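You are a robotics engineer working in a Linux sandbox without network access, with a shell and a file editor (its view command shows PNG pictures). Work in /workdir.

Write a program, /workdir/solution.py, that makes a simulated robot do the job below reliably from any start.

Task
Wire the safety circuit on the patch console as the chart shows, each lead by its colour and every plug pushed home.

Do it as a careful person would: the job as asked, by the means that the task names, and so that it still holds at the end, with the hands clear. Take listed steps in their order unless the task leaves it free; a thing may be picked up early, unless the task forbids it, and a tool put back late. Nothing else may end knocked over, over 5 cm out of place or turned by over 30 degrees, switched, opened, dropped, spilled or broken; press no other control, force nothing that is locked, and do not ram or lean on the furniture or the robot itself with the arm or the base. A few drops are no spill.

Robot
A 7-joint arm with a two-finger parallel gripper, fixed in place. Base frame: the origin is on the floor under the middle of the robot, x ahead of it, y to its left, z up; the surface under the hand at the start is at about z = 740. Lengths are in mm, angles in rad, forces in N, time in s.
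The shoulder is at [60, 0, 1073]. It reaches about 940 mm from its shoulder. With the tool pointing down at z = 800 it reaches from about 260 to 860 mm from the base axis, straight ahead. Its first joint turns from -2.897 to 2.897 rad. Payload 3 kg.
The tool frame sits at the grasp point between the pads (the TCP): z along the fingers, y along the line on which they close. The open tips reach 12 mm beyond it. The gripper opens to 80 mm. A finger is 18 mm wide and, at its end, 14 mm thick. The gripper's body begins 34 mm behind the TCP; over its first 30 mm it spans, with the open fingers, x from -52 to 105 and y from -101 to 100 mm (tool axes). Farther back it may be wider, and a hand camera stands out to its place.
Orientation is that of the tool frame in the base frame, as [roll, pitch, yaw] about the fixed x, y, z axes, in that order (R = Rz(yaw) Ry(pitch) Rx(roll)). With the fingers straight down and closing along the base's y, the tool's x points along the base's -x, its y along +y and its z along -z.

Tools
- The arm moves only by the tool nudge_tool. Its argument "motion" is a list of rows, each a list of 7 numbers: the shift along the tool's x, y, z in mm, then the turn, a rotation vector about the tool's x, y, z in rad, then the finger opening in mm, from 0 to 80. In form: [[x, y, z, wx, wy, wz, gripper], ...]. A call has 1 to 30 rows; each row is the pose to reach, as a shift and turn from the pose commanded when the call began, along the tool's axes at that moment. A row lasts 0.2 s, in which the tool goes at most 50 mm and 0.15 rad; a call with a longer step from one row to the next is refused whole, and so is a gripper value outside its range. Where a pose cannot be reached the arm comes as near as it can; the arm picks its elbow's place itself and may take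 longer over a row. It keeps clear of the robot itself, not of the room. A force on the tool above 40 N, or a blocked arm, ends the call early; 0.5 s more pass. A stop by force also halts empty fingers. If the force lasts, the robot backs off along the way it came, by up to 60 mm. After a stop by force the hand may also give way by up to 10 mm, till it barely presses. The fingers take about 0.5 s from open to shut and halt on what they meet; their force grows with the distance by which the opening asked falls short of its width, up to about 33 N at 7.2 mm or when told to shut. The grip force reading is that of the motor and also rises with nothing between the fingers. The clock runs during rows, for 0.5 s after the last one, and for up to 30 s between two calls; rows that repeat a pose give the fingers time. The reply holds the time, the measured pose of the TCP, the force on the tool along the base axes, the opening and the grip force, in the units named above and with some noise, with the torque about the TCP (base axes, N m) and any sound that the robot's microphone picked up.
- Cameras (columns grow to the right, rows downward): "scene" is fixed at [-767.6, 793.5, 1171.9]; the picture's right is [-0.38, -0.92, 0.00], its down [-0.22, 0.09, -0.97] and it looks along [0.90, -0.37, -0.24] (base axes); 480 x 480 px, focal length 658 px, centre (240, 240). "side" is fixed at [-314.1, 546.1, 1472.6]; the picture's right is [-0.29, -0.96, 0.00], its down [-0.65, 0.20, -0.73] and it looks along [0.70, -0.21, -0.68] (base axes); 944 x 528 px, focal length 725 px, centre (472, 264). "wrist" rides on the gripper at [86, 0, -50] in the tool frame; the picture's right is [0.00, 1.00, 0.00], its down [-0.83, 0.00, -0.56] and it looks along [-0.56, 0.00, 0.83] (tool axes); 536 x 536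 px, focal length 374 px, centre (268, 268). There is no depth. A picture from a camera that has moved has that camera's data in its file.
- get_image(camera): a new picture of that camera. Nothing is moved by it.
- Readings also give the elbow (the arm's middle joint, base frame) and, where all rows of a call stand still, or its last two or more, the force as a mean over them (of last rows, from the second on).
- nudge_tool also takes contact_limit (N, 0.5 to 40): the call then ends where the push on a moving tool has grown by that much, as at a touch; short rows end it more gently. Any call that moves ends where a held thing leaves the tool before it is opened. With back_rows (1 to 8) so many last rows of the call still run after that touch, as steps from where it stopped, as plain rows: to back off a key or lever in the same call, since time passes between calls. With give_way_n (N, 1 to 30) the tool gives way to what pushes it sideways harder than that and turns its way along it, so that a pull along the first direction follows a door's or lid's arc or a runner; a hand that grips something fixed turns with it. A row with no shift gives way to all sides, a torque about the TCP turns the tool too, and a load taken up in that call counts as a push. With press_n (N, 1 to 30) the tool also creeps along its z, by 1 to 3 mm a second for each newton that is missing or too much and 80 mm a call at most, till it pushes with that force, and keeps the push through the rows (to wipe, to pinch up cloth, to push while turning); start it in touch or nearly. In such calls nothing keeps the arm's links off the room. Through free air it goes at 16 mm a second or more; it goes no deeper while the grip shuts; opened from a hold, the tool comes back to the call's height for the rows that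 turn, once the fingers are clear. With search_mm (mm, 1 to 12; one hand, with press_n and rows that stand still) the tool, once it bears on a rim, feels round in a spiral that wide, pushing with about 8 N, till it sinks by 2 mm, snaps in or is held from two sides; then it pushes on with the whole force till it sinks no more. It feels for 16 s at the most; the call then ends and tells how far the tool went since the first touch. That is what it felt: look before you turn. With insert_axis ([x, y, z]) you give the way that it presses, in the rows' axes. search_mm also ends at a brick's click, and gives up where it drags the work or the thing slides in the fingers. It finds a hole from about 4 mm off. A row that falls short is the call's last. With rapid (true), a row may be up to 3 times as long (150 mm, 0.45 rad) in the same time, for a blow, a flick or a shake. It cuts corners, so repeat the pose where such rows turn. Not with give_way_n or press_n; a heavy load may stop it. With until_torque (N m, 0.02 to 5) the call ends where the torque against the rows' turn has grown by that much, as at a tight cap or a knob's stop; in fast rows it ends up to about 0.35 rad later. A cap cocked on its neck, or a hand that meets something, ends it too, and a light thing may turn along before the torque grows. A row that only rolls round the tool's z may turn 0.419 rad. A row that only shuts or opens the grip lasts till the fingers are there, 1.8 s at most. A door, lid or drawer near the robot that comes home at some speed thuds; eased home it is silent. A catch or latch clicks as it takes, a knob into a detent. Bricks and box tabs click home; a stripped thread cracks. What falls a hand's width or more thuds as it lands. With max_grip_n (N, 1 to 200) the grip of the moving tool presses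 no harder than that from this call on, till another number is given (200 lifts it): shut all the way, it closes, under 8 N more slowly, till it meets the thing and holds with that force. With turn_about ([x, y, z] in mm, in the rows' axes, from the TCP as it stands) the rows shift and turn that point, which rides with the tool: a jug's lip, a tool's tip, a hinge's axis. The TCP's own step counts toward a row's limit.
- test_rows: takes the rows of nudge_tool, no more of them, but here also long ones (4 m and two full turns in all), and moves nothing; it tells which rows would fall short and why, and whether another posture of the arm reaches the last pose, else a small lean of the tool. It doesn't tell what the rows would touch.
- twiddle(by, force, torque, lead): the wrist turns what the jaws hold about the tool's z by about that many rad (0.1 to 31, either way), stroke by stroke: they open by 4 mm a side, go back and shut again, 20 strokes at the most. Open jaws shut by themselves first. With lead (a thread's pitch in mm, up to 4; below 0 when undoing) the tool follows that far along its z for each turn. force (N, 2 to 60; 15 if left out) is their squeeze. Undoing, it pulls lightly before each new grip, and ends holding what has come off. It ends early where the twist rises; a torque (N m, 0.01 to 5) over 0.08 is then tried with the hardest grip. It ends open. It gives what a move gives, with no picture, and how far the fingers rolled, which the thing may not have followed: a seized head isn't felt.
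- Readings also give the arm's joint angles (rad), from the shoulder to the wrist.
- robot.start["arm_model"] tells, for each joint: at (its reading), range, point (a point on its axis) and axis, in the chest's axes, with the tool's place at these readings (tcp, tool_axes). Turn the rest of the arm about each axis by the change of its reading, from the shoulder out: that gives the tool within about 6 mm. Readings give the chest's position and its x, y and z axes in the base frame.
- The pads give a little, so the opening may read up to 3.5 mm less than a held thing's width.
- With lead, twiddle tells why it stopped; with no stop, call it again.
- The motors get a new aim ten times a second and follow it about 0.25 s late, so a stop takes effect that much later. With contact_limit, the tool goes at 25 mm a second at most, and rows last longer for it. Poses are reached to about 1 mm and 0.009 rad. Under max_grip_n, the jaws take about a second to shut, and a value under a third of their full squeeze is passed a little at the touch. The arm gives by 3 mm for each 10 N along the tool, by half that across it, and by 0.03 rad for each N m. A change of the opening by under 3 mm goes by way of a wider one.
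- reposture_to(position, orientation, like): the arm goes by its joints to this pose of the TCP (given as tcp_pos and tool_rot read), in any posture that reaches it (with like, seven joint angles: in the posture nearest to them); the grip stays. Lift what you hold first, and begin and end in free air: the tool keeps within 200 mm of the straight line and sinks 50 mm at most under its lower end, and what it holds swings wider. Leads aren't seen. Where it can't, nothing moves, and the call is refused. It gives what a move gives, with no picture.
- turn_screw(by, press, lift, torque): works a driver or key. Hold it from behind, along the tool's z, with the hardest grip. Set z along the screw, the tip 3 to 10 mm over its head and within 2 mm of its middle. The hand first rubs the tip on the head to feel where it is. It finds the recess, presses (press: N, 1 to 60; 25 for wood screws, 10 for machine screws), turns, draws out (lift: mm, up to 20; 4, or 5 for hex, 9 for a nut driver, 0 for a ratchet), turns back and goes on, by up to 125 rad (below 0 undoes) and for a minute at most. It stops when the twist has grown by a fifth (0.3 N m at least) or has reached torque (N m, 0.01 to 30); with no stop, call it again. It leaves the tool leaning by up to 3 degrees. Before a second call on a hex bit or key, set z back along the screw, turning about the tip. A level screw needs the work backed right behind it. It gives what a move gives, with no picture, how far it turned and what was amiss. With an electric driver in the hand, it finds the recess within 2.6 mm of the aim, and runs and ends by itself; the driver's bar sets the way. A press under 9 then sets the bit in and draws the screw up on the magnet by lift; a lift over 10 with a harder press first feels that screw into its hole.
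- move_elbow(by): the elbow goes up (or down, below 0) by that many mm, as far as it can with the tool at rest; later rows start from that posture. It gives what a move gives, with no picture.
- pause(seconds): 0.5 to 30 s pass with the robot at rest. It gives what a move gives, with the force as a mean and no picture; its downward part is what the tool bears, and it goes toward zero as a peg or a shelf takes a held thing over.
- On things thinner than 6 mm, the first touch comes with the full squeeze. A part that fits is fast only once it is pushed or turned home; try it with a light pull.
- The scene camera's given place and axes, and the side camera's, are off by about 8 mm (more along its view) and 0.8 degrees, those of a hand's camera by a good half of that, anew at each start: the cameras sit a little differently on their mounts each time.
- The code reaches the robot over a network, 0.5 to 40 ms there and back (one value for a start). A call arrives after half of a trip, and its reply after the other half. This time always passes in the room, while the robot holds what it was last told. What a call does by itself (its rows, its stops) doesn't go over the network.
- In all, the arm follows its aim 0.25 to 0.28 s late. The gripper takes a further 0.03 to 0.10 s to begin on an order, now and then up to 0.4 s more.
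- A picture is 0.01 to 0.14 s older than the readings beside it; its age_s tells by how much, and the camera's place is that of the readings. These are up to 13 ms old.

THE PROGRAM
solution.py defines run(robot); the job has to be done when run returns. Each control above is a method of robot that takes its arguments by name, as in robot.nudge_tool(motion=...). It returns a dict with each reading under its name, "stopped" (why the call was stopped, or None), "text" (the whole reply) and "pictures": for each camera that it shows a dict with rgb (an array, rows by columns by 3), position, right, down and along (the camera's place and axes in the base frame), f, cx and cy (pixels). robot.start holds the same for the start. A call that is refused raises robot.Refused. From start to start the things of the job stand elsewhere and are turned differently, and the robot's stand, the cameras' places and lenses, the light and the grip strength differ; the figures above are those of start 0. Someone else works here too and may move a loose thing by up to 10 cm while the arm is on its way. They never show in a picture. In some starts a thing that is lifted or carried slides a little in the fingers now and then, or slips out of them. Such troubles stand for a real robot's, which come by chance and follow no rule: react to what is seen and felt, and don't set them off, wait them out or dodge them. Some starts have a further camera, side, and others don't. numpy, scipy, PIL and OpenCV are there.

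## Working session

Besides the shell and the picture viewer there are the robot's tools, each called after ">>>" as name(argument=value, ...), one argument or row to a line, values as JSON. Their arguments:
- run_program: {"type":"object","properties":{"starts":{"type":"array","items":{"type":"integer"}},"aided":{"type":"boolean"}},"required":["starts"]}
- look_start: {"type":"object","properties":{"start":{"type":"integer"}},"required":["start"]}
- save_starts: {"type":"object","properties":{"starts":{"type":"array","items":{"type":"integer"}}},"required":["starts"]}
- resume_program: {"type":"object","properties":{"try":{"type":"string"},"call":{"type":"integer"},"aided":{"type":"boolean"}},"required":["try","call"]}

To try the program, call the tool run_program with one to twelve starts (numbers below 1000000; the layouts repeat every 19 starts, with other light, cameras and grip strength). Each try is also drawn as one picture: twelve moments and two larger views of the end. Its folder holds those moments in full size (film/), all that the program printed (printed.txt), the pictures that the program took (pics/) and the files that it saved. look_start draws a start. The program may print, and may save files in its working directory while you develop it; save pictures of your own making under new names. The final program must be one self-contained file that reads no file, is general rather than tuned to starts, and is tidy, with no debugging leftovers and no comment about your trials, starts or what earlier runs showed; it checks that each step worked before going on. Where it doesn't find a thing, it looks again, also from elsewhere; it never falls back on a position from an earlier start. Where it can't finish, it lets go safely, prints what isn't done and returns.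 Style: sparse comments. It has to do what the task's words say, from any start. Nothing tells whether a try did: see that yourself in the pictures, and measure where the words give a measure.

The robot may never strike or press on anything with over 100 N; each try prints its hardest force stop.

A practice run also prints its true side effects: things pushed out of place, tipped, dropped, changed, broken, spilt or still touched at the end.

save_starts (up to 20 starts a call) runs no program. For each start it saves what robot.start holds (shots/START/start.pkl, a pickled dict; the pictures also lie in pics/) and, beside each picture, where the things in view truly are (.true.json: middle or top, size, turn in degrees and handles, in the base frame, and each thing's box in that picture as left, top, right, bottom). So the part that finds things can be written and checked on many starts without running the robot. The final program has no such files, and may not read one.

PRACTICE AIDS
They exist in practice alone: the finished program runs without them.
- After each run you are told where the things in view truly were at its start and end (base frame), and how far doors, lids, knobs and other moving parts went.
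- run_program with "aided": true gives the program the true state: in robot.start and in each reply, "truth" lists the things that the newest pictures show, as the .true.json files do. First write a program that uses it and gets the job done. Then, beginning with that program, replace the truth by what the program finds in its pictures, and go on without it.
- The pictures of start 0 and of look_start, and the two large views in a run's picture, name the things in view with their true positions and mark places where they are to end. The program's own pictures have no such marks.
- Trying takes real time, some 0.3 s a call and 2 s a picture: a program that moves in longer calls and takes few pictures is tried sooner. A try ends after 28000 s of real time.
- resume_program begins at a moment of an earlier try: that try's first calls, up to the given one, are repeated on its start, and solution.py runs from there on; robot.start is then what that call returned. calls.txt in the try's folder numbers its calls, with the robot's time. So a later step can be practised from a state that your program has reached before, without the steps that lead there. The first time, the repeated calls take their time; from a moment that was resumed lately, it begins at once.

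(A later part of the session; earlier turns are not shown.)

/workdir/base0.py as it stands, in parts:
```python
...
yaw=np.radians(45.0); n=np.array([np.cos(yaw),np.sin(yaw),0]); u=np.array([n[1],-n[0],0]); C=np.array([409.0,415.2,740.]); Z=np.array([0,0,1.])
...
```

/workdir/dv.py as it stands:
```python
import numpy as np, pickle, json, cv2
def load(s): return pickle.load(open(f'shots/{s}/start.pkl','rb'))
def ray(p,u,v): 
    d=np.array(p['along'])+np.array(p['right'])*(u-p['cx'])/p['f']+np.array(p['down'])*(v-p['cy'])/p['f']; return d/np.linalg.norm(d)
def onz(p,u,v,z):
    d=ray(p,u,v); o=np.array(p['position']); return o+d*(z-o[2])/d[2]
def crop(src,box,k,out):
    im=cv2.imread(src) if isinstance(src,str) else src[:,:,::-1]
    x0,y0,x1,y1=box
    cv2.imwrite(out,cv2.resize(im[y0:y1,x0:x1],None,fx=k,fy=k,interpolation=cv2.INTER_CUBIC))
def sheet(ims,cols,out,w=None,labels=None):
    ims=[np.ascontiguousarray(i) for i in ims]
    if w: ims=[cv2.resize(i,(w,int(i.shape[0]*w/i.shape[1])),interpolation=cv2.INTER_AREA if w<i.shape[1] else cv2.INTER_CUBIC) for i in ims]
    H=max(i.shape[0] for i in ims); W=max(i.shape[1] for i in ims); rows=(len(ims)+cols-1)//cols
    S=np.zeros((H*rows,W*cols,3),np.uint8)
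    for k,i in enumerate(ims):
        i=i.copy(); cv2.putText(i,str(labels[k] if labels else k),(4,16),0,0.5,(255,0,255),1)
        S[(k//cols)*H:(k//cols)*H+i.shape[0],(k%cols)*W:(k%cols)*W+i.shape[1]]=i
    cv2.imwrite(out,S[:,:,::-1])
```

>>> run_program(
  starts=[0],
)

```text
start 0: the program ran to its end; ended at 96 s after 105 calls; force stops 0; side effects: none; picture: runs/005_start0/film.png
truly, at the start (base frame, mm): red lead middle [548.0, 226.0, 743.0]; red plug middle [423.0, 293.0, 746.0], turned 150.0 degrees; red plug middle [444.0, 330.0, 746.0], turned 150.0 degrees; yellow lead middle [81.0, 339.0, 742.0]; yellow plug middle [198.0, 251.0, 746.0], turned -134.0 degrees; yellow plug middle [218.0, 288.0, 746.0], turned -145.0 degrees; green lead middle [456.0, 168.0, 743.0]; green plug middle [310.0, 170.0, 746.0], turned 166.0 degrees; green plug middle [316.0, 211.0, 746.0], turned 160.0 degrees; black lead middle [232.0, 490.0, 743.0]; black plug middle [338.0, 390.0, 746.0], turned 139.0 degrees; black plug middle [362.0, 424.0, 746.0], turned 132.0 degrees; blue lead middle [145.0, 469.0, 743.0]; blue plug middle [234.0, 354.0, 746.0], turned 123.0 degrees; blue plug middle [263.0, 384.0, 746.0], turned 125.0 degrees; wiring chart middle [575.0, 619.0, 908.0], turned -50.0 degrees
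truly, at the end (base frame, mm): red lead middle [548.0, 226.0, 743.0]; red plug middle [423.0, 293.0, 746.0], turned 150.0 degrees; red plug middle [444.0, 330.0, 746.0], turned 150.0 degrees; yellow lead middle [81.0, 339.0, 742.0]; yellow plug middle [198.0, 251.0, 746.0], turned -134.0 degrees; yellow plug middle [218.0, 288.0, 746.0], turned -145.0 degrees; green lead middle [456.0, 168.0, 743.0]; green plug middle [310.0, 170.0, 746.0], turned 166.0 degrees; green plug middle [316.0, 211.0, 746.0], turned 160.0 degrees; black lead middle [232.0, 490.0, 743.0]; black plug middle [338.0, 390.0, 746.0], turned 139.0 degrees; black plug middle [362.0, 424.0, 746.0], turned 132.0 degrees; blue lead middle [193.0, 460.0, 752.0]; blue plug middle [235.0, 351.0, 746.0], turned -118.0 degrees; blue plug middle [348.0, 457.0, 782.0], turned 138.0 degrees; wiring chart middle [575.0, 619.0, 908.0], turned -50.0 degrees
  fix t 74.5 [-71.77 -45.61  50.5 ] err [-0.01 -0.76 -0.3 ] [-0.25 -0.02 -0.09] None [0.0, 0.2, -1.1] 11.3 32.9 []
  fix t 75.4 [-72.83 -47.94  50.3 ] err [-1.26 -0.83 -0.3 ] [-0.25 -0.02 -0.09] None [0.8, 0.6, 0.5] 11.3 32.9 []
  fix t 76.3 [-72.05 -46.6   50.2 ] err [-1.02 -0.51 -0.4 ] [-0.25 -0.02 -0.09] None [-0.5, 0.5, -0.2] 11.3 33.1 []
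  fix t 77.2 [-72.05 -46.6   50.2 ] err [-0.77 -0.19 -0.5 ] [-0.25 -0.02 -0.09] None [-0.8, -0.8, -0.3] 11.3 33.0 []
  fix t 78.2 [-71.56 -47.38  50.2 ] err [-0.73 -0.77 -0.6 ] [-0.25 -0.02 -0.09] None [0.7, 0.5, 0.6] 11.3 33.1 []
  fix t 79.1 [-72.12 -46.53  51.1 ] err [-0.48 -0.34  0.2 ] [-0.25 -0.02 -0.09] None [0.0, 0.4, 0.3] 11.3 33.0 []
in t 80.1 [-72.2 -43.2  51. ] err [0.41 0.64 0.1 ] [-0.25 -0.02 -0.09] None [0.2, -0.1, -0.6] 11.3 33.2 []
in t 81.0 [-71.91 -41.79  51.  ] err [0.19 0.03 0.1 ] [-0.25 -0.02 -0.09] None [-0.6, 0.2, -0.7] 11.3 32.9 []
in t 82.0 [-72.48 -41.22  51.2 ] err [-1.22 -0.59  0.3 ] [-0.18 -0.08  0.06] None [-3.6, -0.4, 0.6] 11.3 32.9 []
in t 82.9 [-72.76 -38.96  51.5 ] err [-1.24 -0.2   0.6 ] [-0.01 -0.02  0.17] None [-3.2, 1.2, 0.4] 11.3 33.4 []
in t 83.8 [-72.97 -37.05  51.5 ] err [-1.45 -0.11  0.6 ] [-0.04  0.21  0.11] None [-3.7, -1.6, 2.3] 11.3 33.0 []
in t 84.7 [-73.11 -34.65  51.6 ] err [-1.27  0.27  0.7 ] [-0.04  0.21  0.11] None [-2.8, -0.5, 2.3] 11.3 33.1 []
in t 85.7 [-72.97 -32.95  51.4 ] err [-1.38 -0.04  0.5 ] [-0.04  0.21  0.11] None [-2.5, -0.6, 2.8] 11.3 32.8 []
in t 86.6 [-72.9  -32.03  51.6 ] err [-2.09 -0.86  0.7 ] [-0.15  0.21  0.11] None [-3.3, -2.9, 3.7] 11.3 32.9 []
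in t 87.5 [-73.11 -30.55  51.6 ] err [-2.61 -1.07  0.7 ] [-0.15  0.1   0.11] None [-4.8, -3.7, 3.9] 11.2 33.1 []
in t 88.5 [-72.97 -30.12  51.6 ] err [-3.62 -2.29  0.7 ] [-0.13 -0.02  0.17] None [-8.7, -5.6, 4.9] 11.2 33.1 []
in t 89.4 [-73.04 -27.51  51.9 ] err [-3.24 -1.8   1.  ] [-0.18 -0.13  0.06] None [-6.7, -4.3, 2.5] 11.2 33.3 []
in t 90.3 [-72.83 -25.74  52.  ] err [-3.25 -2.11  1.1 ] [-0.13 -0.08  0.17] None [-6.7, -5.0, 2.6] 11.2 33.1 ['heard: snap']
in t 91.2 [-72.83 -25.74  51.9 ] err [-4.66 -3.53  1.  ] [-0.19 -0.08  0.17] None [-10.1, -8.8, 4.4] 11.2 33.0 []
 t 93.2 [-72.83 -25.74  52.  ] err [-4.66 -3.53  1.1 ] [-0.14 -0.08  0.27] None [-0.15, 0.05, 0.06] 24.1 0.0 []
 t 94.4 [-72.62 -45.75  76.3 ] err [-0.99 -0.15  0.4 ] [-0.14 -0.08  0.27] None [-0.35, -0.51, 0.23] 24.1 0.0 []
 t 96.2 [ -71.56 -119.5   120.  ] err [0.66 0.04 0.  ] [-0.09  0.4   0.13] None [0.04, -0.82, 0.09] 80.0 0.0 []
```

```bash
cd /workdir; R=$(ls -d runs/* | tail -1); grep -v ^noise $R/printed.txt | cut -c1-170; python3 -c "
from dv import *
np.set_printoptions(precision=2,suppress=True,linewidth=160)
E=np.load('$R/E.npy').reshape(5,10,9); print(np.sqrt((E**2).mean(1))); print(E[0,:,3:]); 
L=pickle.load(open('$R/log.pkl','rb'))
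sheet([l[2]['pictures']['wrist']['rgb'][::-1,::-1] if l[1]=='wrist' else cv2.resize(l[2]['pictures']['side']['rgb'][200:468,250:518],(536,536)) for l in L][:12],4,'view/a.png',w=500,labels=[l[0] for l in L])
"
```

```text
 t 2.0 [  0.78  15.06 148.  ] err [ 0.59 -0.51 -2.  ] [ 0.09 -0.    0.18] None [-0.4, -0.1, 0.4] 0.1 25.8 []
 t 2.9 [  0.42  14.28 120.  ] err [-0.21 -0.81 -2.  ] [-0.09  0.11 -0.1 ] None [0.6, -0.1, 0.1] 0.1 25.5 []
top t 4.6 [ -0.    15.56 116.2 ] err [ 0.39  0.39 11.2 ] [-0.09  0.11 -0.1 ] stopped in row 6: the force on the tool changed by as much as was asked; the commanded pose n
 t 5.6 [  0.21  15.2  150.6 ] err [ 0.29 -0.01  0.6 ] [-0.09  0.17 -0.1 ] None [0.1, 0.2, -0.5] 0.1 25.5 []
 t 6.9 [  -0.35 -101.75  149.6 ] err [-1.49 -0.99 -0.4 ] [-0.09  0.17 -0.1 ] None [0.2, -0.2, -0.5] 30.0 0.0 []
 t 57.1 [ -92.77 -123.89   80.4 ] err [0.6  0.27 0.4 ] [-0.1  -0.13 -0.01] None [0.24, 0.23, 0.02] 30.0 0.1 []
 t 58.2 [ -92.42 -125.23   24.5 ] err [-0.1  -0.93 -0.5 ] [-0.05 -0.08  0.09] None [-0.3, -0.1, -0.3] 30.0 0.0 []
  fix t 59.2 [ -93.97 -124.66   25.7 ] err [-0.91 -0.35  0.2 ] [-0.05 -0.08  0.09] None [-1.2, 0.1, -0.5] 30.0 0.0 []
  fix t 60.1 [ -92.49 -124.03   24.1 ] err [-0.21 -0.38 -0.7 ] [-0.05 -0.08  0.09] None [0.2, -0.3, -0.5] 30.0 0.1 []
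  fix t 61.0 [ -93.27 -124.38   25.3 ] err [-0.32 -0.1  -0.4 ] [-0.05 -0.08  0.09] None [-0.9, 0.3, -0.2] 30.0 0.0 []
  fix t 62.0 [ -93.2  -124.45   25.3 ] err [-0.42  0.07 -0.1 ] [-0.05 -0.08  0.09] None [0.0, -0.1, 0.3] 30.0 0.1 []
 t 62.9 [ -93.2  -124.31   15.  ] err [-0.    0.27 -1.  ] [-0.05 -0.08  0.09] None [0.6, 0.4, -0.2] 30.0 0.0 []
  fix t 63.8 [ -92.77 -125.44   16.2 ] err [-0.51 -0.55 -0.5 ] [-0.05 -0.08  0.09] None [-0.2, -0.5, 0.3] 30.0 0.0 []
  fix t 64.8 [ -93.27 -124.38   15.  ] err [-0.61 -0.28 -1.2 ] [-0.05 -0.08  0.09] None [-0.3, -0.8, 0.2] 30.0 0.1 []
  fix t 65.7 [ -93.13 -124.52   16.1 ] err [-0.72 -0.2  -0.8 ] [-0.05 -0.08  0.09] None [-0.3, 0.2, 0.9] 30.0 0.1 []
 t 67.4 [ -93.13 -124.52   16.  ] err [-0.72 -0.2  -0.9 ] [-0.05 -0.08  0.09] None [0.01, 0.06, 0.03] 11.3 33.0 []
 t 68.8 [ -92.7  -123.81   89.9 ] err [ 0.7   0.27 -0.1 ] [-0.05 -0.08  0.09] None [-0.24, -0.4, 0.52] 11.3 32.6 []
 t 72.4 [-72.27 -71.28  61.2 ] err [-1.09 -0.71  1.2 ] [-0.25 -0.02 -0.09] None [0.0, 0.12, -0.04] 11.3 32.7 []
 t 73.5 [-71.7  -48.93  49.5 ] err [-1.15 -1.58 -0.5 ] [-0.25 -0.02 -0.09] None [0.05, 0.83, -0.37] 11.3 32.6 []
  fix t 74.5 [-71.77 -45.61  50.5 ] err [-0.01 -0.76 -0.3 ] [-0.25 -0.02 -0.09] None [0.0, 0.2, -1.1] 11.3 32.9 []
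  fix t 75.4 [-72.83 -47.94  50.3 ] err [-1.26 -0.83 -0.3 ] [-0.25 -0.02 -0.09] None [0.8, 0.6, 0.5] 11.3 32.9 []
  fix t 76.3 [-72.05 -46.6   50.2 ] err [-1.02 -0.51 -0.4 ] [-0.25 -0.02 -0.09] None [-0.5, 0.5, -0.2] 11.3 33.1 []
  fix t 77.2 [-72.05 -46.6   50.2 ] err [-0.77 -0.19 -0.5 ] [-0.25 -0.02 -0.09] None [-0.8, -0.8, -0.3] 11.3 33.0 []
  fix t 78.2 [-71.56 -47.38  50.2 ] err [-0.73 -0.77 -0.6 ] [-0.25 -0.02 -0.09] None [0.7, 0.5, 0.6] 11.3 33.1 []
  fix t 79.1 [-72.12 -46.53  51.1 ] err [-0.48 -0.34  0.2 ] [-0.25 -0.02 -0.09] None [0.0, 0.4, 0.3] 11.3 33.0 []
in t 80.1 [-72.2 -43.2  51. ] err [0.41 0.64 0.1 ] [-0.25 -0.02 -0.09] None [0.2, -0.1, -0.6] 11.3 33.2 []
in t 81.0 [-71.91 -41.79  51.  ] err [0.19 0.03 0.1 ] [-0.25 -0.02 -0.09] None [-0.6, 0.2, -0.7] 11.3 32.9 []
in t 82.0 [-72.48 -41.22  51.2 ] err [-1.22 -0.59  0.3 ] [-0.18 -0.08  0.06] None [-3.6, -0.4, 0.6] 11.3 32.9 []
in t 82.9 [-72.76 -38.96  51.5 ] err [-1.24 -0.2   0.6 ] [-0.01 -0.02  0.17] None [-3.2, 1.2, 0.4] 11.3 33.4 []
in t 83.8 [-72.97 -37.05  51.5 ] err [-1.45 -0.11  0.6 ] [-0.04  0.21  0.11] None [-3.7, -1.6, 2.3] 11.3 33.0 []
in t 84.7 [-73.11 -34.65  51.6 ] err [-1.27  0.27  0.7 ] [-0.04  0.21  0.11] None [-2.8, -0.5, 2.3] 11.3 33.1 []
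in t 85.7 [-72.97 -32.95  51.4 ] err [-1.38 -0.04  0.5 ] [-0.04  0.21  0.11] None [-2.5, -0.6, 2.8] 11.3 32.8 []
in t 86.6 [-72.9  -32.03  51.6 ] err [-2.09 -0.86  0.7 ] [-0.15  0.21  0.11] None [-3.3, -2.9, 3.7] 11.3 32.9 []
in t 87.5 [-73.11 -30.55  51.6 ] err [-2.61 -1.07  0.7 ] [-0.15  0.1   0.11] None [-4.8, -3.7, 3.9] 11.2 33.1 []
in t 88.5 [-72.97 -30.12  51.6 ] err [-3.62 -2.29  0.7 ] [-0.13 -0.02  0.17] None [-8.7, -5.6, 4.9] 11.2 33.1 []
in t 89.4 [-73.04 -27.51  51.9 ] err [-3.24 -1.8   1.  ] [-0.18 -0.13  0.06] None [-6.7, -4.3, 2.5] 11.2 33.3 []
in t 90.3 [-72.83 -25.74  52.  ] err [-3.25 -2.11  1.1 ] [-0.13 -0.08  0.17] None [-6.7, -5.0, 2.6] 11.2 33.1 ['heard: snap']
in t 91.2 [-72.83 -25.74  51.9 ] err [-4.66 -3.53  1.  ] [-0.19 -0.08  0.17] None [-10.1, -8.8, 4.4] 11.2 33.0 []
 t 93.2 [-72.83 -25.74  52.  ] err [-4.66 -3.53  1.1 ] [-0.14 -0.08  0.27] None [-0.15, 0.05, 0.06] 24.1 0.0 []
 t 94.4 [-72.62 -45.75  76.3 ] err [-0.99 -0.15  0.4 ] [-0.14 -0.08  0.27] None [-0.35, -0.51, 0.23] 24.1 0.0 []
 t 96.2 [ -71.56 -119.5   120.  ] err [0.66 0.04 0.  ] [-0.09  0.4   0.13] None [0.04, -0.82, 0.09] 80.0 0.0 []
[[0.06 0.05 0.06 0.4  0.66 0.6  0.93 1.09 0.56]
 [0.16 0.19 0.17 0.45 0.5  0.32 1.03 0.45 0.41]
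 [0.58 0.57 0.58 0.41 0.36 0.44 1.   0.77 0.39]
 [1.53 1.89 1.76 0.45 0.56 0.49 0.87 0.63 0.73]
 [6.06 6.25 4.93 0.56 0.86 0.96 1.8  0.76 1.33]]
[[ 0.51 -0.62 -0.25 -0.98 -1.61 -0.65]
 [-0.07 -0.06  0.03 -1.05 -1.67 -0.62]
 [-0.1   0.02  0.01 -1.15 -1.65 -0.61]
 [-0.03 -0.01 -0.1  -1.17 -1.66 -0.7 ]
 [-0.49  1.49  1.15 -1.66 -0.18  0.45]
 [ 0.78 -0.7  -0.99 -0.88 -0.87 -0.54]
 [ 0.69  1.13  1.09 -0.19  0.26  0.56]
 [-0.15 -0.07 -0.04 -0.34  0.19  0.51]
 [ 0.02  0.05 -0.   -0.33  0.25  0.51]
 [ 0.01 -0.07 -0.07 -0.32  0.17  0.44]]
```

View /workdir/view/a.png

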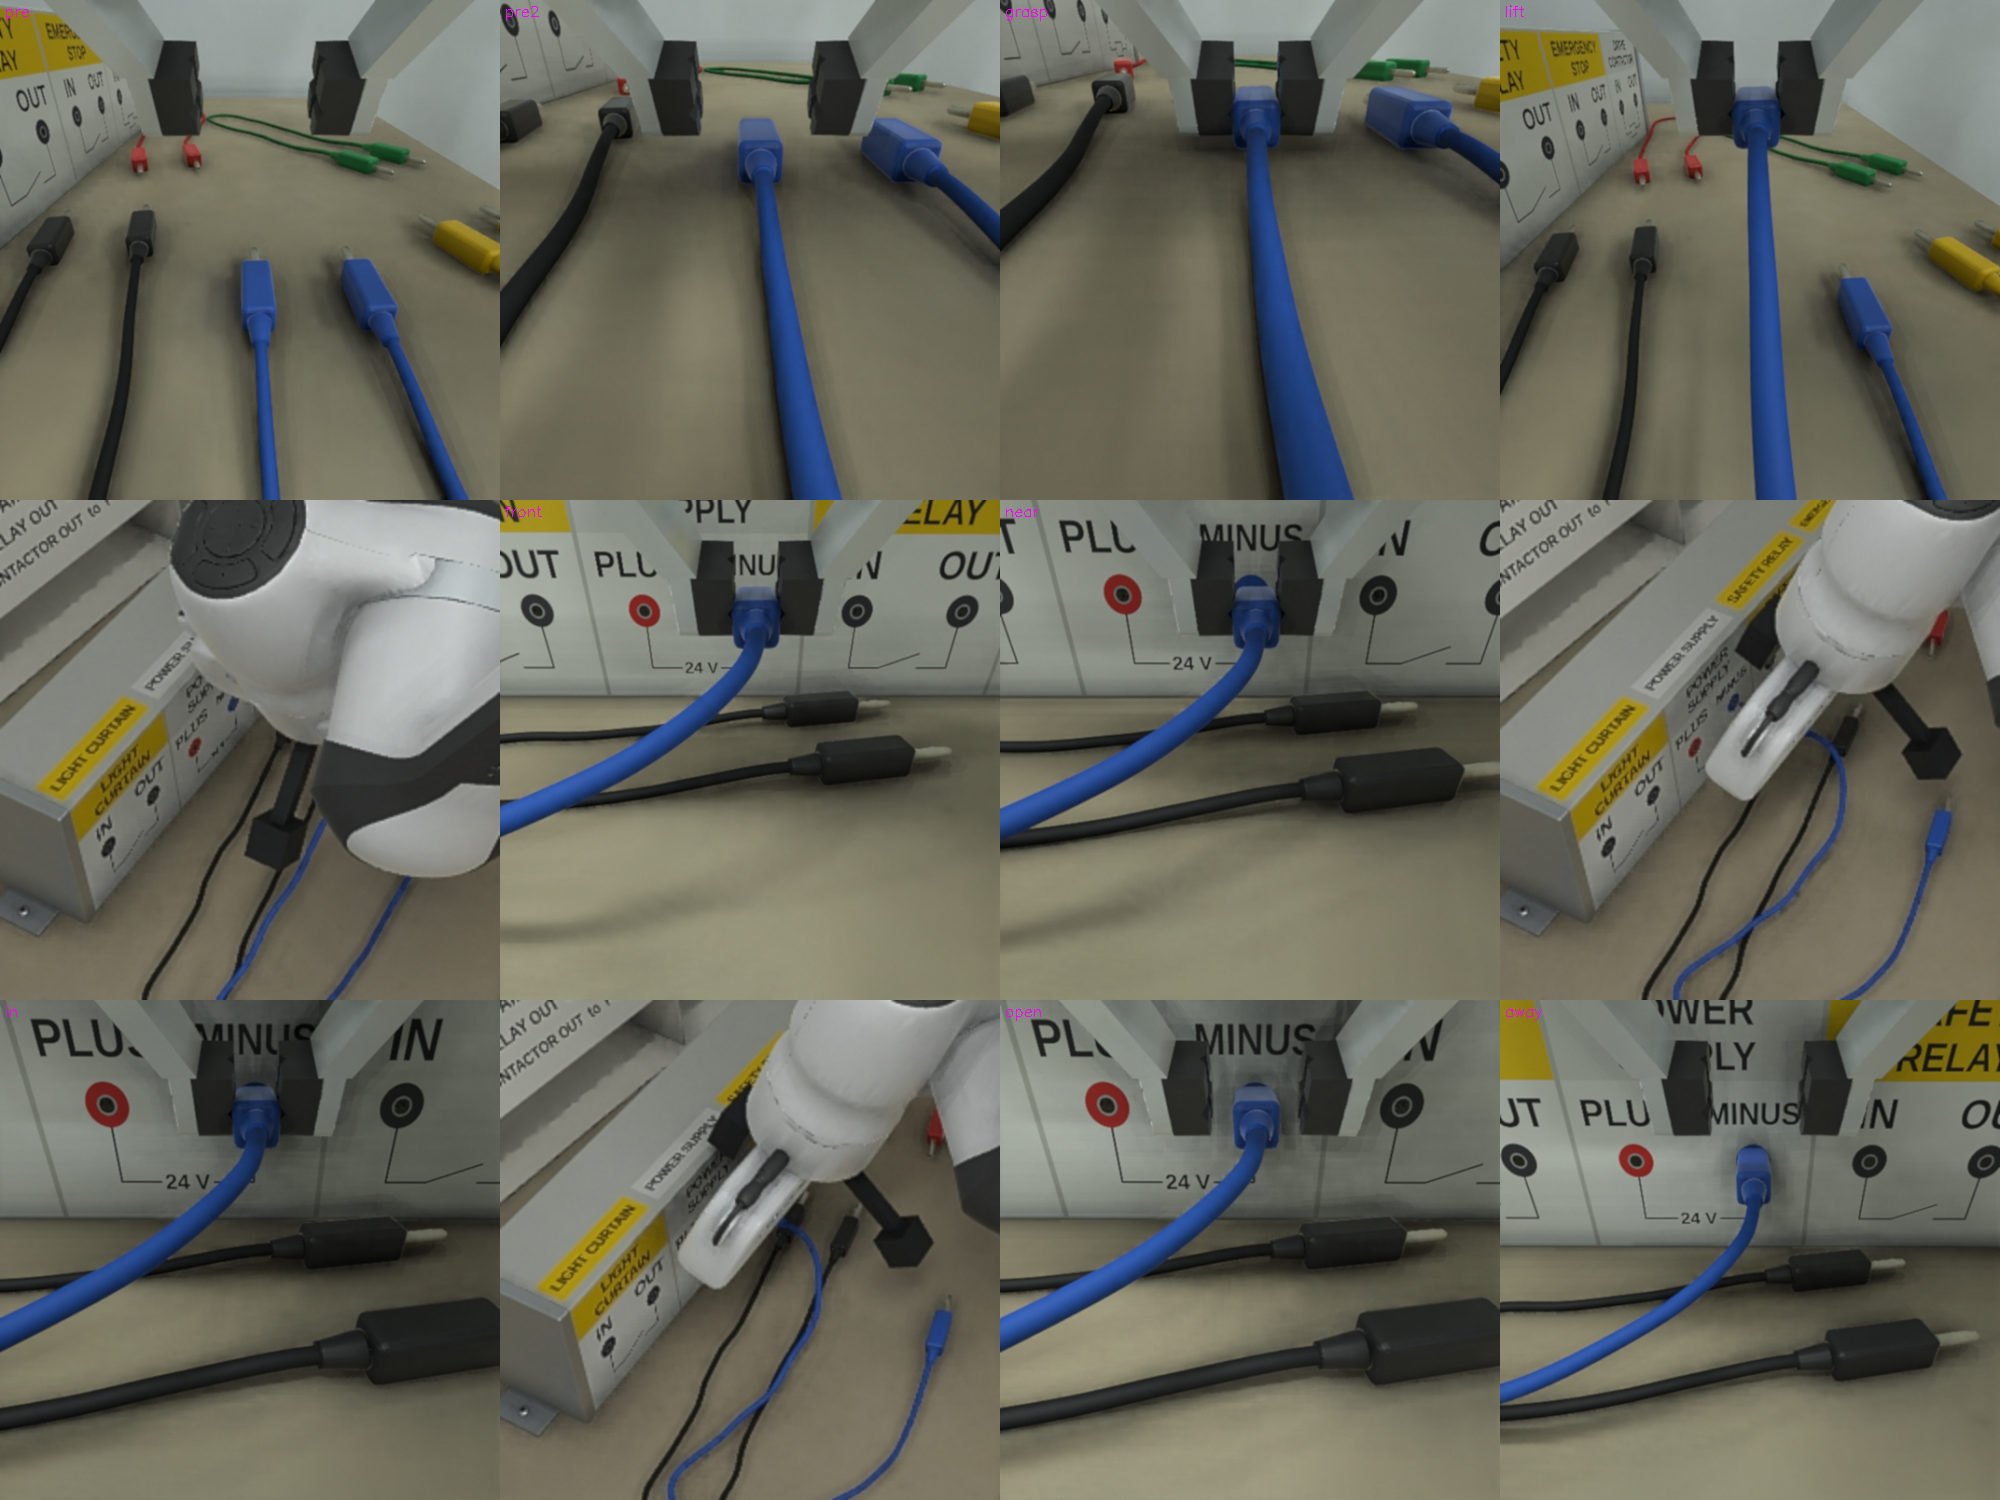

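```bash
cd /workdir; mkdir -p src; cat > src/00_head.py <<'E'
"""Wire the patch console as its chart shows. Lengths in mm, angles in rad."""
import itertools

import cv2
import numpy as np
from scipy.optimize import least_squares, minimize
from scipy.spatial.transform import Rotation

rad = np.radians
norm = np.linalg.norm
UP = np.array([0.0, 0.0, 1.0])
COLOURS = ("red", "yellow", "green", "black", "blue")

TABLE_Z = 740.0
SOCKETS, PITCH, SOCKET_Z, RING = 10, 48.0, 42.0, 7.0
CONSOLE_HALF, CONSOLE_DEPTH, CONSOLE_TOP = 250.0, 85.0, 104.0
# A plug's frame has its origin in the middle of the body and x along the pin.
BODY_HALF, BODY_SIDE, PIN, SLEEVE = 15.0, 6.0, 18.0, 11.0


def wrap(angle):
    return (angle + np.pi) % (2 * np.pi) - np.pi


def heading(yaw):
    return np.array([np.cos(yaw), np.sin(yaw), 0.0])


def azimuth(v):
    return float(np.arctan2(v[1], v[0]))


def turn(vector):
    return cv2.Rodrigues(np.asarray(vector, float))[0]


def turn_vector(matrix):
    return Rotation.from_matrix(matrix).as_rotvec()


def hand(yaw, tilt):
    """Tool axes with the camera behind and the fingers leaning forward, towards yaw."""
    z = heading(yaw) * np.sin(tilt) - UP * np.cos(tilt)
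    x = -heading(yaw) * np.cos(tilt) - UP * np.sin(tilt)
    return np.column_stack([x, np.cross(z, x), z])


def disc(radius):
    size = 2 * max(1, int(round(radius))) + 1
    return cv2.getStructuringElement(cv2.MORPH_ELLIPSE, (size, size))


E
cat > src/10_view.py <<'E'
class View:
    """A picture with its camera; mount is the shared correction of the camera's pose."""

    def __init__(self, picture, mount, opening=80.0):
        self.rgb = np.ascontiguousarray(picture["rgb"])
        self.given_place = np.array(picture["position"], float)
        axes = np.column_stack([picture["right"], picture["down"], picture["along"]])
        self.given_axes = Rotation.from_matrix(axes).as_matrix()
        self.f = float(picture["f"])
        self.centre = np.array([picture["cx"], picture["cy"]]) - 0.5
        self.size = np.array(self.rgb.shape[1::-1])
        self.mount = mount
        self.opening = opening

    def pose(self, mount=None):
        mount = self.mount if mount is None else mount
        return self.given_place + self.given_axes @ mount[:3], self.given_axes @ turn(mount[3:])

    def project(self, points, mount=None):
        place, axes = self.pose(mount)
        q = (points - place) @ axes
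        return q[..., :2] / np.maximum(q[..., 2:], 1e-3) * self.f + self.centre

    def on_level(self, pixels, z):
        """Where the pixels' rays meet the level z, and at what depth."""
        place, axes = self.pose()
        flat = (np.asarray(pixels, float) - self.centre) / self.f
        rays = np.concatenate([flat, np.ones_like(flat[..., :1])], -1) @ axes.T
        depth = (z - place[2]) / np.minimum(rays[..., 2], -1e-3)
        return place + rays * depth[..., None], depth

    def shows(self, points, border=2):
        pixels = self.project(points)
        return np.all((pixels >= border) & (pixels <= self.size - 1 - border), -1)

    def sample(self, image, points):
        pixels = np.clip(self.project(points), -9, 9999).astype(np.float32)
        return cv2.remap(image, pixels[..., 0], pixels[..., 1], cv2.INTER_LINEAR)


def dark_spots(view, z):
    """Places on the level z of round spots that could be socket rings."""
    grey = view.rgb.min(2)
    paper = cv2.morphologyEx(grey, cv2.MORPH_CLOSE, disc(14))
    dark = (grey < 0.62 * paper).astype(np.uint8)
    dark = cv2.morphologyEx(dark, cv2.MORPH_OPEN, disc(1))
    spots = []
    for outline in cv2.findContours(dark, cv2.RETR_EXTERNAL, cv2.CHAIN_APPROX_NONE)[0]:
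        m = cv2.moments(outline)
        if m["m00"] < 6 or m["m00"] < 0.82 * cv2.contourArea(cv2.convexHull(outline)):
            continue
        place, depth = view.on_level([m["m10"] / m["m00"], m["m01"] / m["m00"]], z)
        spread = np.linalg.eigvalsh([[m["mu20"], m["mu11"]], [m["mu11"], m["mu02"]]]) / m["m00"]
        short, long = (2 * np.sqrt(np.maximum(spread, 0)) + 0.5) * depth / view.f
        if 0.7 * RING < long < 1.5 * RING and short > 0.35 * RING:
            spots.append(place)
    return np.array(spots).reshape(-1, 3)


def socket_row(view):
    """The longest evenly spaced row of rings: (count, span in pitches, middle, facing yaw)."""
    spots = dark_spots(view, TABLE_Z + SOCKET_Z)
    best = (0, 0, None, None)
    for a, b in itertools.combinations(spots, 2):
        steps = round(norm(b - a) / PITCH)
        if not 3 <= steps < SOCKETS or abs(norm(b - a) / steps / PITCH - 1) > 0.035:
            continue
        marks = np.linspace(a, b, steps + 1)
        count = int((norm(marks[:, None] - spots, axis=2).min(1) < 4).sum())
        if count > best[0]:
            facing = np.cross(UP, b - a)
            facing *= np.sign(facing @ (a - view.given_place))
            best = (count, steps, (a + b) / 2, azimuth(facing))
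    return best


E
cat > src/20_kin.py <<'E'
class Kinematics:
    def __init__(self, start):
        model = start["arm_model"]
        chest = np.array(start["chest position"], float)
        self.zero = np.array(model["at"], float)
        self.low, self.high = np.array(model["range"], float).T
        self.points = np.array(model["point"], float) + chest
        self.axes = np.array(model["axis"], float)
        self.axes /= norm(self.axes, axis=1, keepdims=True)
        self.tcp = np.array(model["tcp"], float) + chest
        self.tool = Rotation.from_matrix(np.array(model["tool_axes"], float).T).as_matrix()

    def forward(self, q):
        """Tool place, tool axes, and the point and direction of each joint's axis."""
        R, shift = np.eye(3), np.zeros(3)
        points, axes = np.empty((7, 3)), np.empty((7, 3))
        for i in range(7):
            points[i], axes[i] = R @ self.points[i] + shift, R @ self.axes[i]
            R = R @ turn(self.axes[i] * (q[i] - self.zero[i]))
            shift = points[i] - R @ self.points[i]
        return R @ self.tcp + shift, R @ self.tool, points, axes

    def solve(self, place, R, q, margin=0.05, rounds=40):
        """Joint angles near q that reach the pose, or None."""
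        low, high = self.low + margin, self.high - margin
        q = np.clip(q, low, high)
        for _ in range(rounds):
            p, now, points, axes = self.forward(q)
            miss = np.concatenate([(place - p) / 300, cv2.Rodrigues(R @ now.T)[0].ravel()])
            if norm(miss) < 1e-3:
                return q
            J = np.vstack([np.cross(axes, p - points).T / 300, axes.T])
            for _ in range(3):
                step = J.T @ np.linalg.solve(J @ J.T + 1e-3 * np.eye(6), miss)
                stuck = ((q <= low) & (step < 0)) | ((q >= high) & (step > 0))
                if not stuck.any():
                    break
                J[:, stuck] = 0
            q = np.clip(q + step * min(1, 0.4 / max(abs(step).max(), 1e-9)), low, high)
        return None


E
cat src/00*.py src/10*.py src/20*.py > lib.py; cat > t1.py <<'E'
from lib import *
import dv,glob,json,pickle
np.set_printoptions(precision=2,suppress=True,linewidth=160)
for s in range(19):
    d=dv.load(s); out=[]
    for c,p in d['pictures'].items():
        n,st,m,y=socket_row(View(p,np.zeros(6)))
        out.append(f'{c} {n} {st} {m[:2].round() if n else None} {np.degrees(y or 0):.0f}')
    p=d['pictures']['scene']; print(s,out,dv.onz(p,240,240,740).round())
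E
python3 t1.py
```

```text
0 ['scene 8 7 [317. 483.] 46', 'wrist 2 6 [732. 724.] -62', 'side 10 9 [403. 425.] 45'] [821. 132. 740.]
1 ['scene 3 6 [955. 575.] -95', 'wrist 6 5 [576. 455.] 45', 'side 3 3 [773. 723.] 34'] [587. 315. 740.]
2 ['scene 5 4 [422. 635.] 44', 'wrist 2 8 [829. 340.] 89', 'side 2 9 [ 402. 1090.] 49'] [515. 380. 740.]
3 ['scene 10 9 [588. 100.] -0', 'wrist 7 6 [583. 179.] -0', 'side 10 9 [589.  92.] 1'] [586. 109. 740.]
4 ['scene 2 6 [855. 675.] -92', 'wrist 7 6 [393. 570.] 45', 'side 10 9 [406. 560.] 45'] [410. 351. 740.]
5 ['scene 4 3 [432. 586.] 44', 'wrist 10 9 [502. 516.] 45', 'side 10 9 [509. 526.] 45'] [847. 239. 740.]
6 ['scene 2 5 [209. 555.] -103', 'wrist 6 5 [508. 452.] 45', 'side 9 8 [424. 543.] 45'] [493. 327. 740.]
7 ['scene 3 9 [1055.  578.] -90', 'wrist 10 9 [582. 516.] 45', 'side 7 8 [548. 543.] 44'] [546. 345. 740.]
8 ['scene 10 9 [563. 553.] 45', 'wrist 9 9 [536. 561.] 45', 'side 8 7 [530. 562.] 44'] [704. 504. 740.]
9 ['scene 2 9 [193. 514.] -80', 'wrist 9 8 [534. 428.] 45', 'side 3 3 [  22. 1193.] 45'] [872. 112. 740.]
10 ['scene 3 7 [600. 844.] 105', 'wrist 5 4 [600. 431.] 45', 'side 10 9 [520. 519.] 45'] [489. 409. 740.]
11 ['scene 9 8 [587. 118.] -0', 'wrist 10 9 [583. 112.] 1', 'side 4 3 [801. 262.] -122'] [559. -38. 740.]
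12 ['scene 2 9 [240. 354.] -5', 'wrist 7 6 [455. 365.] 45', 'side 8 9 [404. 401.] 45'] [372. 265. 740.]
13 ['scene 5 5 [491. 628.] 44', 'wrist 7 6 [589. 502.] 45', 'side 10 9 [539. 553.] 44'] [597. 388. 740.]
14 ['scene 10 9 [440. 411.] 46', 'wrist 10 9 [395. 417.] 44', 'side 2 7 [351.  15.] 150'] [900. 475. 740.]
15 ['scene 2 5 [-80. 609.] 19', 'wrist 6 5 [448. 453.] 45', 'side 2 9 [-349.  775.] -8'] [413. 404. 740.]
16 ['scene 6 5 [486. 631.] 45', 'wrist 9 8 [551. 544.] 45', 'side 2 5 [ 149. 1281.] -32'] [658. 452. 740.]
17 ['scene 7 7 [439. 568.] 45', 'wrist 5 4 [557. 462.] 44', 'side 10 9 [473. 552.] 45'] [530. 392. 740.]
18 ['scene 2 6 [-142.  195.] -66', 'wrist 6 5 [581. 197.] 0', 'side 10 9 [581. 117.] 0'] [446. 297. 740.]
```

```bash
cd /workdir; cat > t2.py <<'E'
from lib import *
import dv,time
np.set_printoptions(precision=2,suppress=True,linewidth=200)
d=dv.load(0); K=Kinematics(d); print(K.forward(np.array([1.464, -0.906, -0.71, 3.033, -1.306, 0.553, 1.059]))[0])
def sol(p,R,yaw):
    az=azimuth(p); q=np.array([az,0.2,0,2.3,0,0.5,az-yaw]); return K.solve(p,R,q,0.03)
t0=time.time()
print('insertion')
for D in (500,560,660,770):
    for lat in (0,150,330):
        print(D,lat,*[sol(np.array([D-dd,lat,792.]),hand(0,rad(25)),0) for dd in (25,80)])
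print('grasp: rows r, cols yaw-az; tilt 25')
for r in (300,350,400,450,500,600,700,780):
    o=[]
    for y in range(-150,241,15):
        q=sol(np.array([r,0,756.]),hand(rad(y),rad(25)),rad(y))
        o.append('  - ' if q is None else '%4d'%np.degrees(q[2]))
    print(r,''.join(o))
print('   ',''.join('%4d'%y for y in range(-150,241,15)))
print(time.time()-t0)
E
python3 t2.py
```

```text
[ 261.05  290.16 1016.31]
insertion
500 0 [-0.    0.4   0.    2.83 -0.   -0.52 -0.  ] None
500 150 [ 1.08  0.51 -0.69  2.74 -0.27 -0.41  0.79] [ 1.31  0.52 -0.84  2.88 -0.28 -0.49  0.89]
500 330 [ 1.33  0.58 -0.67  2.4  -0.63 -0.06  1.43] [ 1.54  0.56 -0.81  2.5  -0.83 -0.09  1.7 ]
560 0 [-0.    0.44  0.    2.66  0.   -0.4  -0.  ] [-0.    0.4   0.    2.82 -0.   -0.51 -0.  ]
560 150 [ 0.86  0.53 -0.56  2.57 -0.33 -0.31  0.76] [ 1.06  0.51 -0.69  2.72 -0.28 -0.4   0.78]
560 330 [ 1.11  0.61 -0.52  2.27 -0.49 -0.01  1.21] [ 1.31  0.58 -0.66  2.39 -0.61 -0.06  1.41]
660 0 [-0.    0.56  0.    2.34  0.   -0.2  -0.  ] [-0.    0.49  0.    2.52  0.   -0.31 -0.  ]
660 150 [ 0.53  0.61 -0.29  2.27 -0.24 -0.13  0.56] [ 0.7   0.55 -0.43  2.44 -0.31 -0.23  0.69]
660 330 [ 0.82  0.72 -0.32  1.98 -0.35  0.11  0.96] [ 0.97  0.65 -0.42  2.15 -0.43  0.04  1.1 ]
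770 0 [-0.    0.74  0.    1.94  0.    0.02 -0.  ] [-0.    0.64  0.    2.15  0.   -0.09 -0.  ]
770 150 [ 0.34  0.78 -0.14  1.87 -0.14  0.08  0.4 ] [ 0.42  0.68 -0.2   2.08 -0.17 -0.03  0.47]
770 330 [ 0.6   0.92 -0.18  1.56 -0.24  0.29  0.74] [ 0.7   0.81 -0.24  1.79 -0.3   0.19  0.84]
grasp: rows r, cols yaw-az; tilt 25
300  -60 -54 -49 -48 -38  -   -   -   -   -   -   -   -   11  13  12  11   9   7   5   3   1   0  -1  -3  -3   3
350  -61 -54 -50 -49 -51 -55 -60  -   -   -   -   -   -   19  23  20  16  12   8   5   3   2   0  -2  -3  -4   4
400  -62 -54 -49 -47 -48 -53 -59 -63  -   -   -   -   -   32  36  27  19  13   8   6   4   2   0  -2  -4  -4   4
450  -63 -54 -47 -45 -44 -48 -54 -61 -48  -   -   -   48  61  51  29  19  13   8   5   3   1   0  -1  -3  -3   4
500  -64 -53 -46 -41 -39 -41 -46 -52 -44 -27  -   27  44  52  43  27  18  12   8   5   2   1   0  -1  -2  -3   4
600  -72 -53 -42 -34 -27 -22 -28 -35 -32 -21   0  21  32  35  28  20  14   9   6   3   0   0   0   0   0  -1  10
700   -  -60 -39 -25 -12 -14 -18 -22 -21 -13   0  13  21  22  18  14  10   7   5   3   2   1   0  -1  -1   5  28
780   -   -  -43 -17  -9 -11 -13 -15 -14  -9   0   9  14  15  13  11   9   6   5   4  -   -   -   -   -   32  - 
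    -150-135-120-105 -90 -75 -60 -45 -30 -15   0  15  30  45  60  75  90 105 120 135 150 165 180 195 210 225 240
0.42812037467956543
```

```bash
cd /workdir; cat > src/30_console.py <<'E'
def ring_template(step):
    g = np.arange(-9, 9 + step / 2, step)
    r = np.hypot(g[None], g[:, None])
    ring = np.clip((r - RING) * 1.5 + 0.5, 0, 1) + 0.35 * np.exp(-((r - 2.7) / 0.7) ** 2)
    return ring.astype(np.float32)


def peak(scores):
    """Column and row of the highest score to a fraction of a pixel, or None on the border."""
    y, x = np.unravel_index(scores.argmax(), scores.shape)
    if not (0 < y < scores.shape[0] - 1 and 0 < x < scores.shape[1] - 1):
        return None
    a, b, c = scores[y, x - 1:x + 2]
    d, e, f = scores[y - 1:y + 2, x]
    return np.array([x + (a - c) / (2 * (a - 2 * b + c) - 1e-9), y + (d - f) / (2 * (d - 2 * e + f) - 1e-9)])


class Console:
    """Its frame: x along the face to the right, y into the face, z up from the table."""

    def __init__(self, middle, yaw, mount):
        self.state = np.array([middle[0], middle[1], TABLE_Z, yaw])
        self.mount = mount
        self.sightings = []

    @property
    def yaw(self):
        return self.state[3]

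    @property
    def table(self):
        return self.state[2]

    @property
    def axes(self):
        return np.column_stack([heading(self.yaw - np.pi / 2), heading(self.yaw), UP])

    def world(self, *local):
        local = np.asarray(local[0] if len(local) == 1 else local, float)
        return self.state[:3] + local @ self.axes.T

    def local(self, points):
        return (points - self.state[:3]) @ self.axes

    def socket(self, index):
        return self.world(self.socket_x(index), 0, SOCKET_Z)

    @staticmethod
    def socket_x(index):
        return (index - (SOCKETS - 1) / 2) * PITCH

    def find_ring(self, view, index, reach):
        """The pixel of a socket's ring, looked for within reach of its expected place."""
        step = 0.25
        g = np.arange(-9 - reach, 9 + reach + step / 2, step)
        right = self.axes[:, 0]
        patch = self.socket(index) + g[None, :, None] * right - g[:, None, None] * UP
        if not view.shows(patch[::len(g) - 1, ::len(g) - 1]).all():
            return None
        grey = view.sample(view.rgb, patch).min(2).astype(np.float32)
        scores = cv2.matchTemplate(grey, ring_template(step), cv2.TM_CCOEFF_NORMED)
        at = peak(scores)
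        if at is None or scores.max() < 0.82:
            return None
        dx, dy = at * step - reach
        return view.project(self.socket(index) + dx * right - dy * UP)

    def sight(self, view, reach, indices=range(SOCKETS)):
        found = [(i, self.find_ring(view, i, reach)) for i in indices]
        found = [(i, pixel) for i, pixel in found if pixel is not None]
        if found:
            self.sightings.append((view, np.array([i for i, _ in found]), np.array([p for _, p in found])))
        return len(found)

    def fit(self):
        """Fit the console's pose and the hand camera's mount to all rings seen so far."""
        def misses(x):
            rows = [(x[2:3] - TABLE_Z) / 3.0, x[4:7] / 4.0, x[7:] / 0.01]
            for view, indices, pixels in self.sightings:
                rings = x[:3] + SOCKET_Z * UP + self.socket_x(indices)[:, None] * heading(x[3] - np.pi / 2)
                rows.append(((view.project(rings, x[4:]) - pixels) / 0.25).ravel())
            return np.concatenate(rows)

        result = least_squares(misses, np.concatenate([self.state, self.mount]), loss="soft_l1", x_scale="jac")
        self.state = result.x[:4]
        self.mount[:] = result.x[4:]
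        self.cov = np.sqrt(np.diag(np.linalg.inv(result.jac.T@result.jac)))
        return float(np.median(abs(result.fun[7:]))) * 0.25


E
cat src/[0-3]*.py > lib.py; cat > t3.py <<'E'
from lib import *
import dv,time,pickle
np.set_printoptions(precision=2,suppress=True,linewidth=200)
for runs in (['003'],['005'],['003','005']):
    m=np.zeros(6); V=[View(l[2]['pictures']['wrist'],m) for r in runs for l in pickle.load(open(f'runs/{r}_start0/log.pkl','rb')) if l[1]=='wrist']
    C=Console([409,415],rad(45),m)
    for reach in (6,3,2):
        C.sightings=[]; n=[C.sight(v,reach) for v in V]; e=C.fit()
    print(n,e,C.state[:3],np.degrees(C.yaw),m[:3],np.degrees(m[3:]),C.cov)
    print([ (v.project(np.array([C.socket(j) for j in i]))-p).mean(0).round(2).tolist() for v,i,p in C.sightings])
E
python3 t3.py
```

```text
[10, 10, 9, 5, 6, 6, 2, 2, 6, 7, 5, 0, 1] 0.13553466488635024 [408.89 415.29 739.12] 45.05849657864549 [1.57 0.78 2.47] [ 0.36 -0.24  0.17] [0.16 0.15 0.19 0.   0.22 0.22 0.12 0.   0.   0.  ]
[[0.04, 0.09], [-0.09, -0.04], [-0.2, -0.01], [-0.29, 0.1], [0.3, -0.05], [0.21, 0.4], [-0.29, 0.0], [0.1, -0.53], [0.0, -0.19], [-0.09, -0.03], [0.48, -0.02], [0.22, -0.14]]
[4, 0, 0, 5, 4, 2, 2, 2, 2, 2] 0.13522293438907695 [409.72 414.28 739.12] 44.92599448404601 [0.07 0.84 2.29] [ 0.42 -0.19  0.19] [0.3  0.63 0.9  0.   0.68 0.89 0.41 0.   0.   0.  ]
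[[-0.13, -0.54], [0.11, 0.22], [0.02, 0.26], [0.04, 0.15], [0.1, -0.43], [-0.0, -0.41], [-0.3, 0.53], [-0.01, -0.03]]
[10, 10, 10, 5, 6, 6, 2, 2, 6, 7, 5, 0, 1, 4, 0, 0, 5, 4, 2, 2, 2, 2, 2] 0.14635598148086615 [409.18 415.14 739.3 ] 45.073307512873896 [1.2  0.91 2.38] [ 0.36 -0.24  0.16] [0.08 0.13 0.18 0.   0.16 0.19 0.1  0.   0.   0.  ]
[[0.02, 0.11], [-0.07, 0.02], [-0.16, 0.05], [-0.28, 0.15], [0.32, 0.02], [0.22, 0.5], [-0.25, 0.15], [0.13, -0.46], [0.09, -0.03], [-0.13, -0.12], [0.44, -0.03], [0.15, -0.29], [-0.19, -0.91], [0.09, -0.2], [0.16, 0.17], [-0.01, 0.14], [0.03, -0.38], [-0.07, -0.35], [-0.33, 0.45], [-0.02, -0.25]]
```

```bash
cd /workdir; python3 - <<'E'
s=open('src/30_console.py').read()
s=s.replace("rows = [(x[2:3] - TABLE_Z) / 3.0,","rows = [(x[2:3] - TABLE_Z) / 0.5,")
s=s.replace("""                rows.append(((view.project(rings, x[4:]) - pixels) / 0.25).ravel())
""","""                miss = view.project(rings, x[4:]) - pixels
                shared = miss.mean(0)
                rows += [shared / 0.35, (miss - shared).ravel() / 0.2]
""")
open('src/30_console.py','w').write(s)
E
cat > src/40_arm.py <<'E'
class Arm:
    """Moves the hand by place, yaw and tilt; yaw is kept unwrapped, as the wrist has turned."""

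    def __init__(self, robot):
        self.robot = robot
        self.kinematics = Kinematics(robot.start)
        self.mount = np.zeros(6)
        self.opening = 80.0
        self.yaw = 0.0
        self.read(robot.start)
        self.aim, self.aim_axes = self.place, self.axes

    def read(self, reply):
        self.reply = reply
        self.place = np.array(reply["tcp_pos"], float)
        self.axes = Rotation.from_euler("xyz", reply["tool_rot"]).as_matrix()
        self.joints = np.array(reply["joint angles"], float)
        self.width = reply["gripper_width"]
        self.force = np.array(reply.get("mean force", reply["wrist_force"]), float)
        side = self.axes[:, 1]
        self.yaw += wrap(azimuth(side) - np.pi / 2 - self.yaw)
        self.tilt = float(np.arctan2(self.axes[:, 2] @ heading(self.yaw), -self.axes[2, 2]))

    def path(self, start, place, yaw, tilt, step):
        p0, yaw0, tilt0 = start
        angle = np.hypot(yaw - yaw0, tilt - tilt0)
        count = int(max(1, np.ceil(norm(place - p0) / step), np.ceil(angle / 0.135)))
        return [(p0 + (place - p0) * t, hand(yaw0 + (yaw - yaw0) * t, tilt0 + (tilt - tilt0) * t))
                for t in np.arange(1, count + 1) / count]

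    def rows(self, poses, origin, axes):
        rows = []
        for place, R in poses:
            w = turn_vector(axes.T @ R)
            rows.append([*map(float, axes.T @ (place - origin)), *map(float, w * (norm(w) > 0.005)), self.opening])
        return rows

    def go(self, place=None, yaw=None, tilt=None, step=44.0, rest=0, opening=None, **options):
        """Move straight to the pose; True if the hand got there."""
        place = self.place if place is None else np.array(place, float)
        yaw = self.yaw if yaw is None else yaw
        tilt = self.tilt if tilt is None else tilt
        if opening is not None:
            self.opening = float(opening)
        poses = self.path((self.place, self.yaw, self.tilt), place, yaw, tilt, step)
        # The hand misses its aim a little; a short move keeps that miss, a long one doesn't.
        if norm(place - self.place) < 25:
            self.aim = self.place
        if norm(turn_vector(self.axes.T @ poses[-1][1])) < 0.03:
            self.aim_axes = self.axes
        while poses:
            batch, poses = poses[:20], poses[20:]
            batch += batch[-1:] * (0 if poses else rest)
            self.read(self.robot.nudge_tool(motion=self.rows(batch, self.aim, self.aim_axes), **options))
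            self.aim, self.aim_axes = batch[-1]
            miss = turn_vector(self.aim_axes.T @ self.axes)
            DBG(self,'go',batch[-1][0],miss)
            if self.reply["stopped"] or norm(self.place - self.aim) > 7 or norm(miss) > 0.04:
                self.aim, self.aim_axes = self.place, self.axes
                return False
            self.aim = self.aim + 0.3 * (self.place - self.aim)
            self.aim_axes = self.aim_axes @ turn(0.3 * miss)
        return True

    def raise_elbow(self):
        self.read(self.robot.move_elbow(by=300))
        DBG(self,'elbow',self.place,np.zeros(3))

    def look(self):
        picture = self.robot.get_image(camera="wrist")["pictures"]["wrist"]
        LOG.append((picture,self.reply))
        return View(picture, self.mount, self.width)


E
cat > dbg.py <<'E'
import pickle
np.set_printoptions(precision=2,suppress=True,linewidth=220)
LOG=[]
CONS=[None]
def DBG(a,what,p,miss):
    L=(lambda x:x) if CONS[0] is None else CONS[0].local
    y0=0 if CONS[0] is None else CONS[0].yaw
    extra=[l for l in a.reply['text'].split('\n') if l.split(':')[0] not in ('clock','tcp_pos','tool_rot','wrist_force','mean force','ft_torque','gripper_width','grip_force','joint angles','elbow','chest position','chest axes',"joints allow a turn about the tool's z of",'stops so far')]
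    print(f"   . {what} t={a.reply['clock']} {L(a.place).round(1)} y={np.degrees(a.yaw-y0):.0f} t={np.degrees(a.tilt):.1f} e={(L(a.place)-L(p)).round(1)} {np.degrees(norm(miss)):.1f} F={(a.force if CONS[0] is None else a.force@CONS[0].axes).round(1)} w={a.width} q={a.joints} {extra if extra else ''}")
E
cat src/[0-4]*.py dbg.py > solution.py; cat >> solution.py <<'E'
def find_console(arm):
    view = View(arm.robot.start["pictures"]["wrist"], arm.mount)
    first = azimuth(arm.place)
    sweep = [first + rad(a) for a in (0, 40, -40, 80, -80, 120, -120)]
    for _ in range(12):
        count, span, middle, yaw = socket_row(view)
        print('row',count,span,middle,yaw)
        if count >= 8 and span == SOCKETS - 1:
            return Console(middle, yaw, arm.mount)
        if count >= 5:
            arm.go(middle - 190 * heading(yaw) + 340 * UP, yaw, rad(8), rest=1)
        else:
            yaw = sweep.pop(0)
            arm.go(400 * heading(yaw) + (TABLE_Z + 390) * UP, yaw, rad(8), rest=1)
        view = arm.look()
def run(robot):
    arm=Arm(robot)
    C=find_console(arm); CONS[0]=C
    V=[]
    for x,y,z,yy,t in [(0,-110,440,0,22),(-110,-110,170,-25,10),(0,-75,110,0,22),(110,-110,170,25,10),(200,-90,260,0,-28),(0,-90,260,0,-28),(-200,-90,260,0,-28),(0,-90,400,0,-28)]:
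        arm.go(C.world(x,y,z),C.yaw+rad(yy),rad(t),rest=1); V.append(arm.look())
    for reach in (14,4,2):
        C.sightings=[]; n=[C.sight(v,reach) for v in V]; e=C.fit()
        print(n,e,C.state[:3],np.degrees(C.yaw),arm.mount[:3],np.degrees(arm.mount[3:]),C.cov)
    arm.raise_elbow()
    pickle.dump((LOG,C.state,arm.mount),open('log.pkl','wb'))
E
```

```text
(no output)
```

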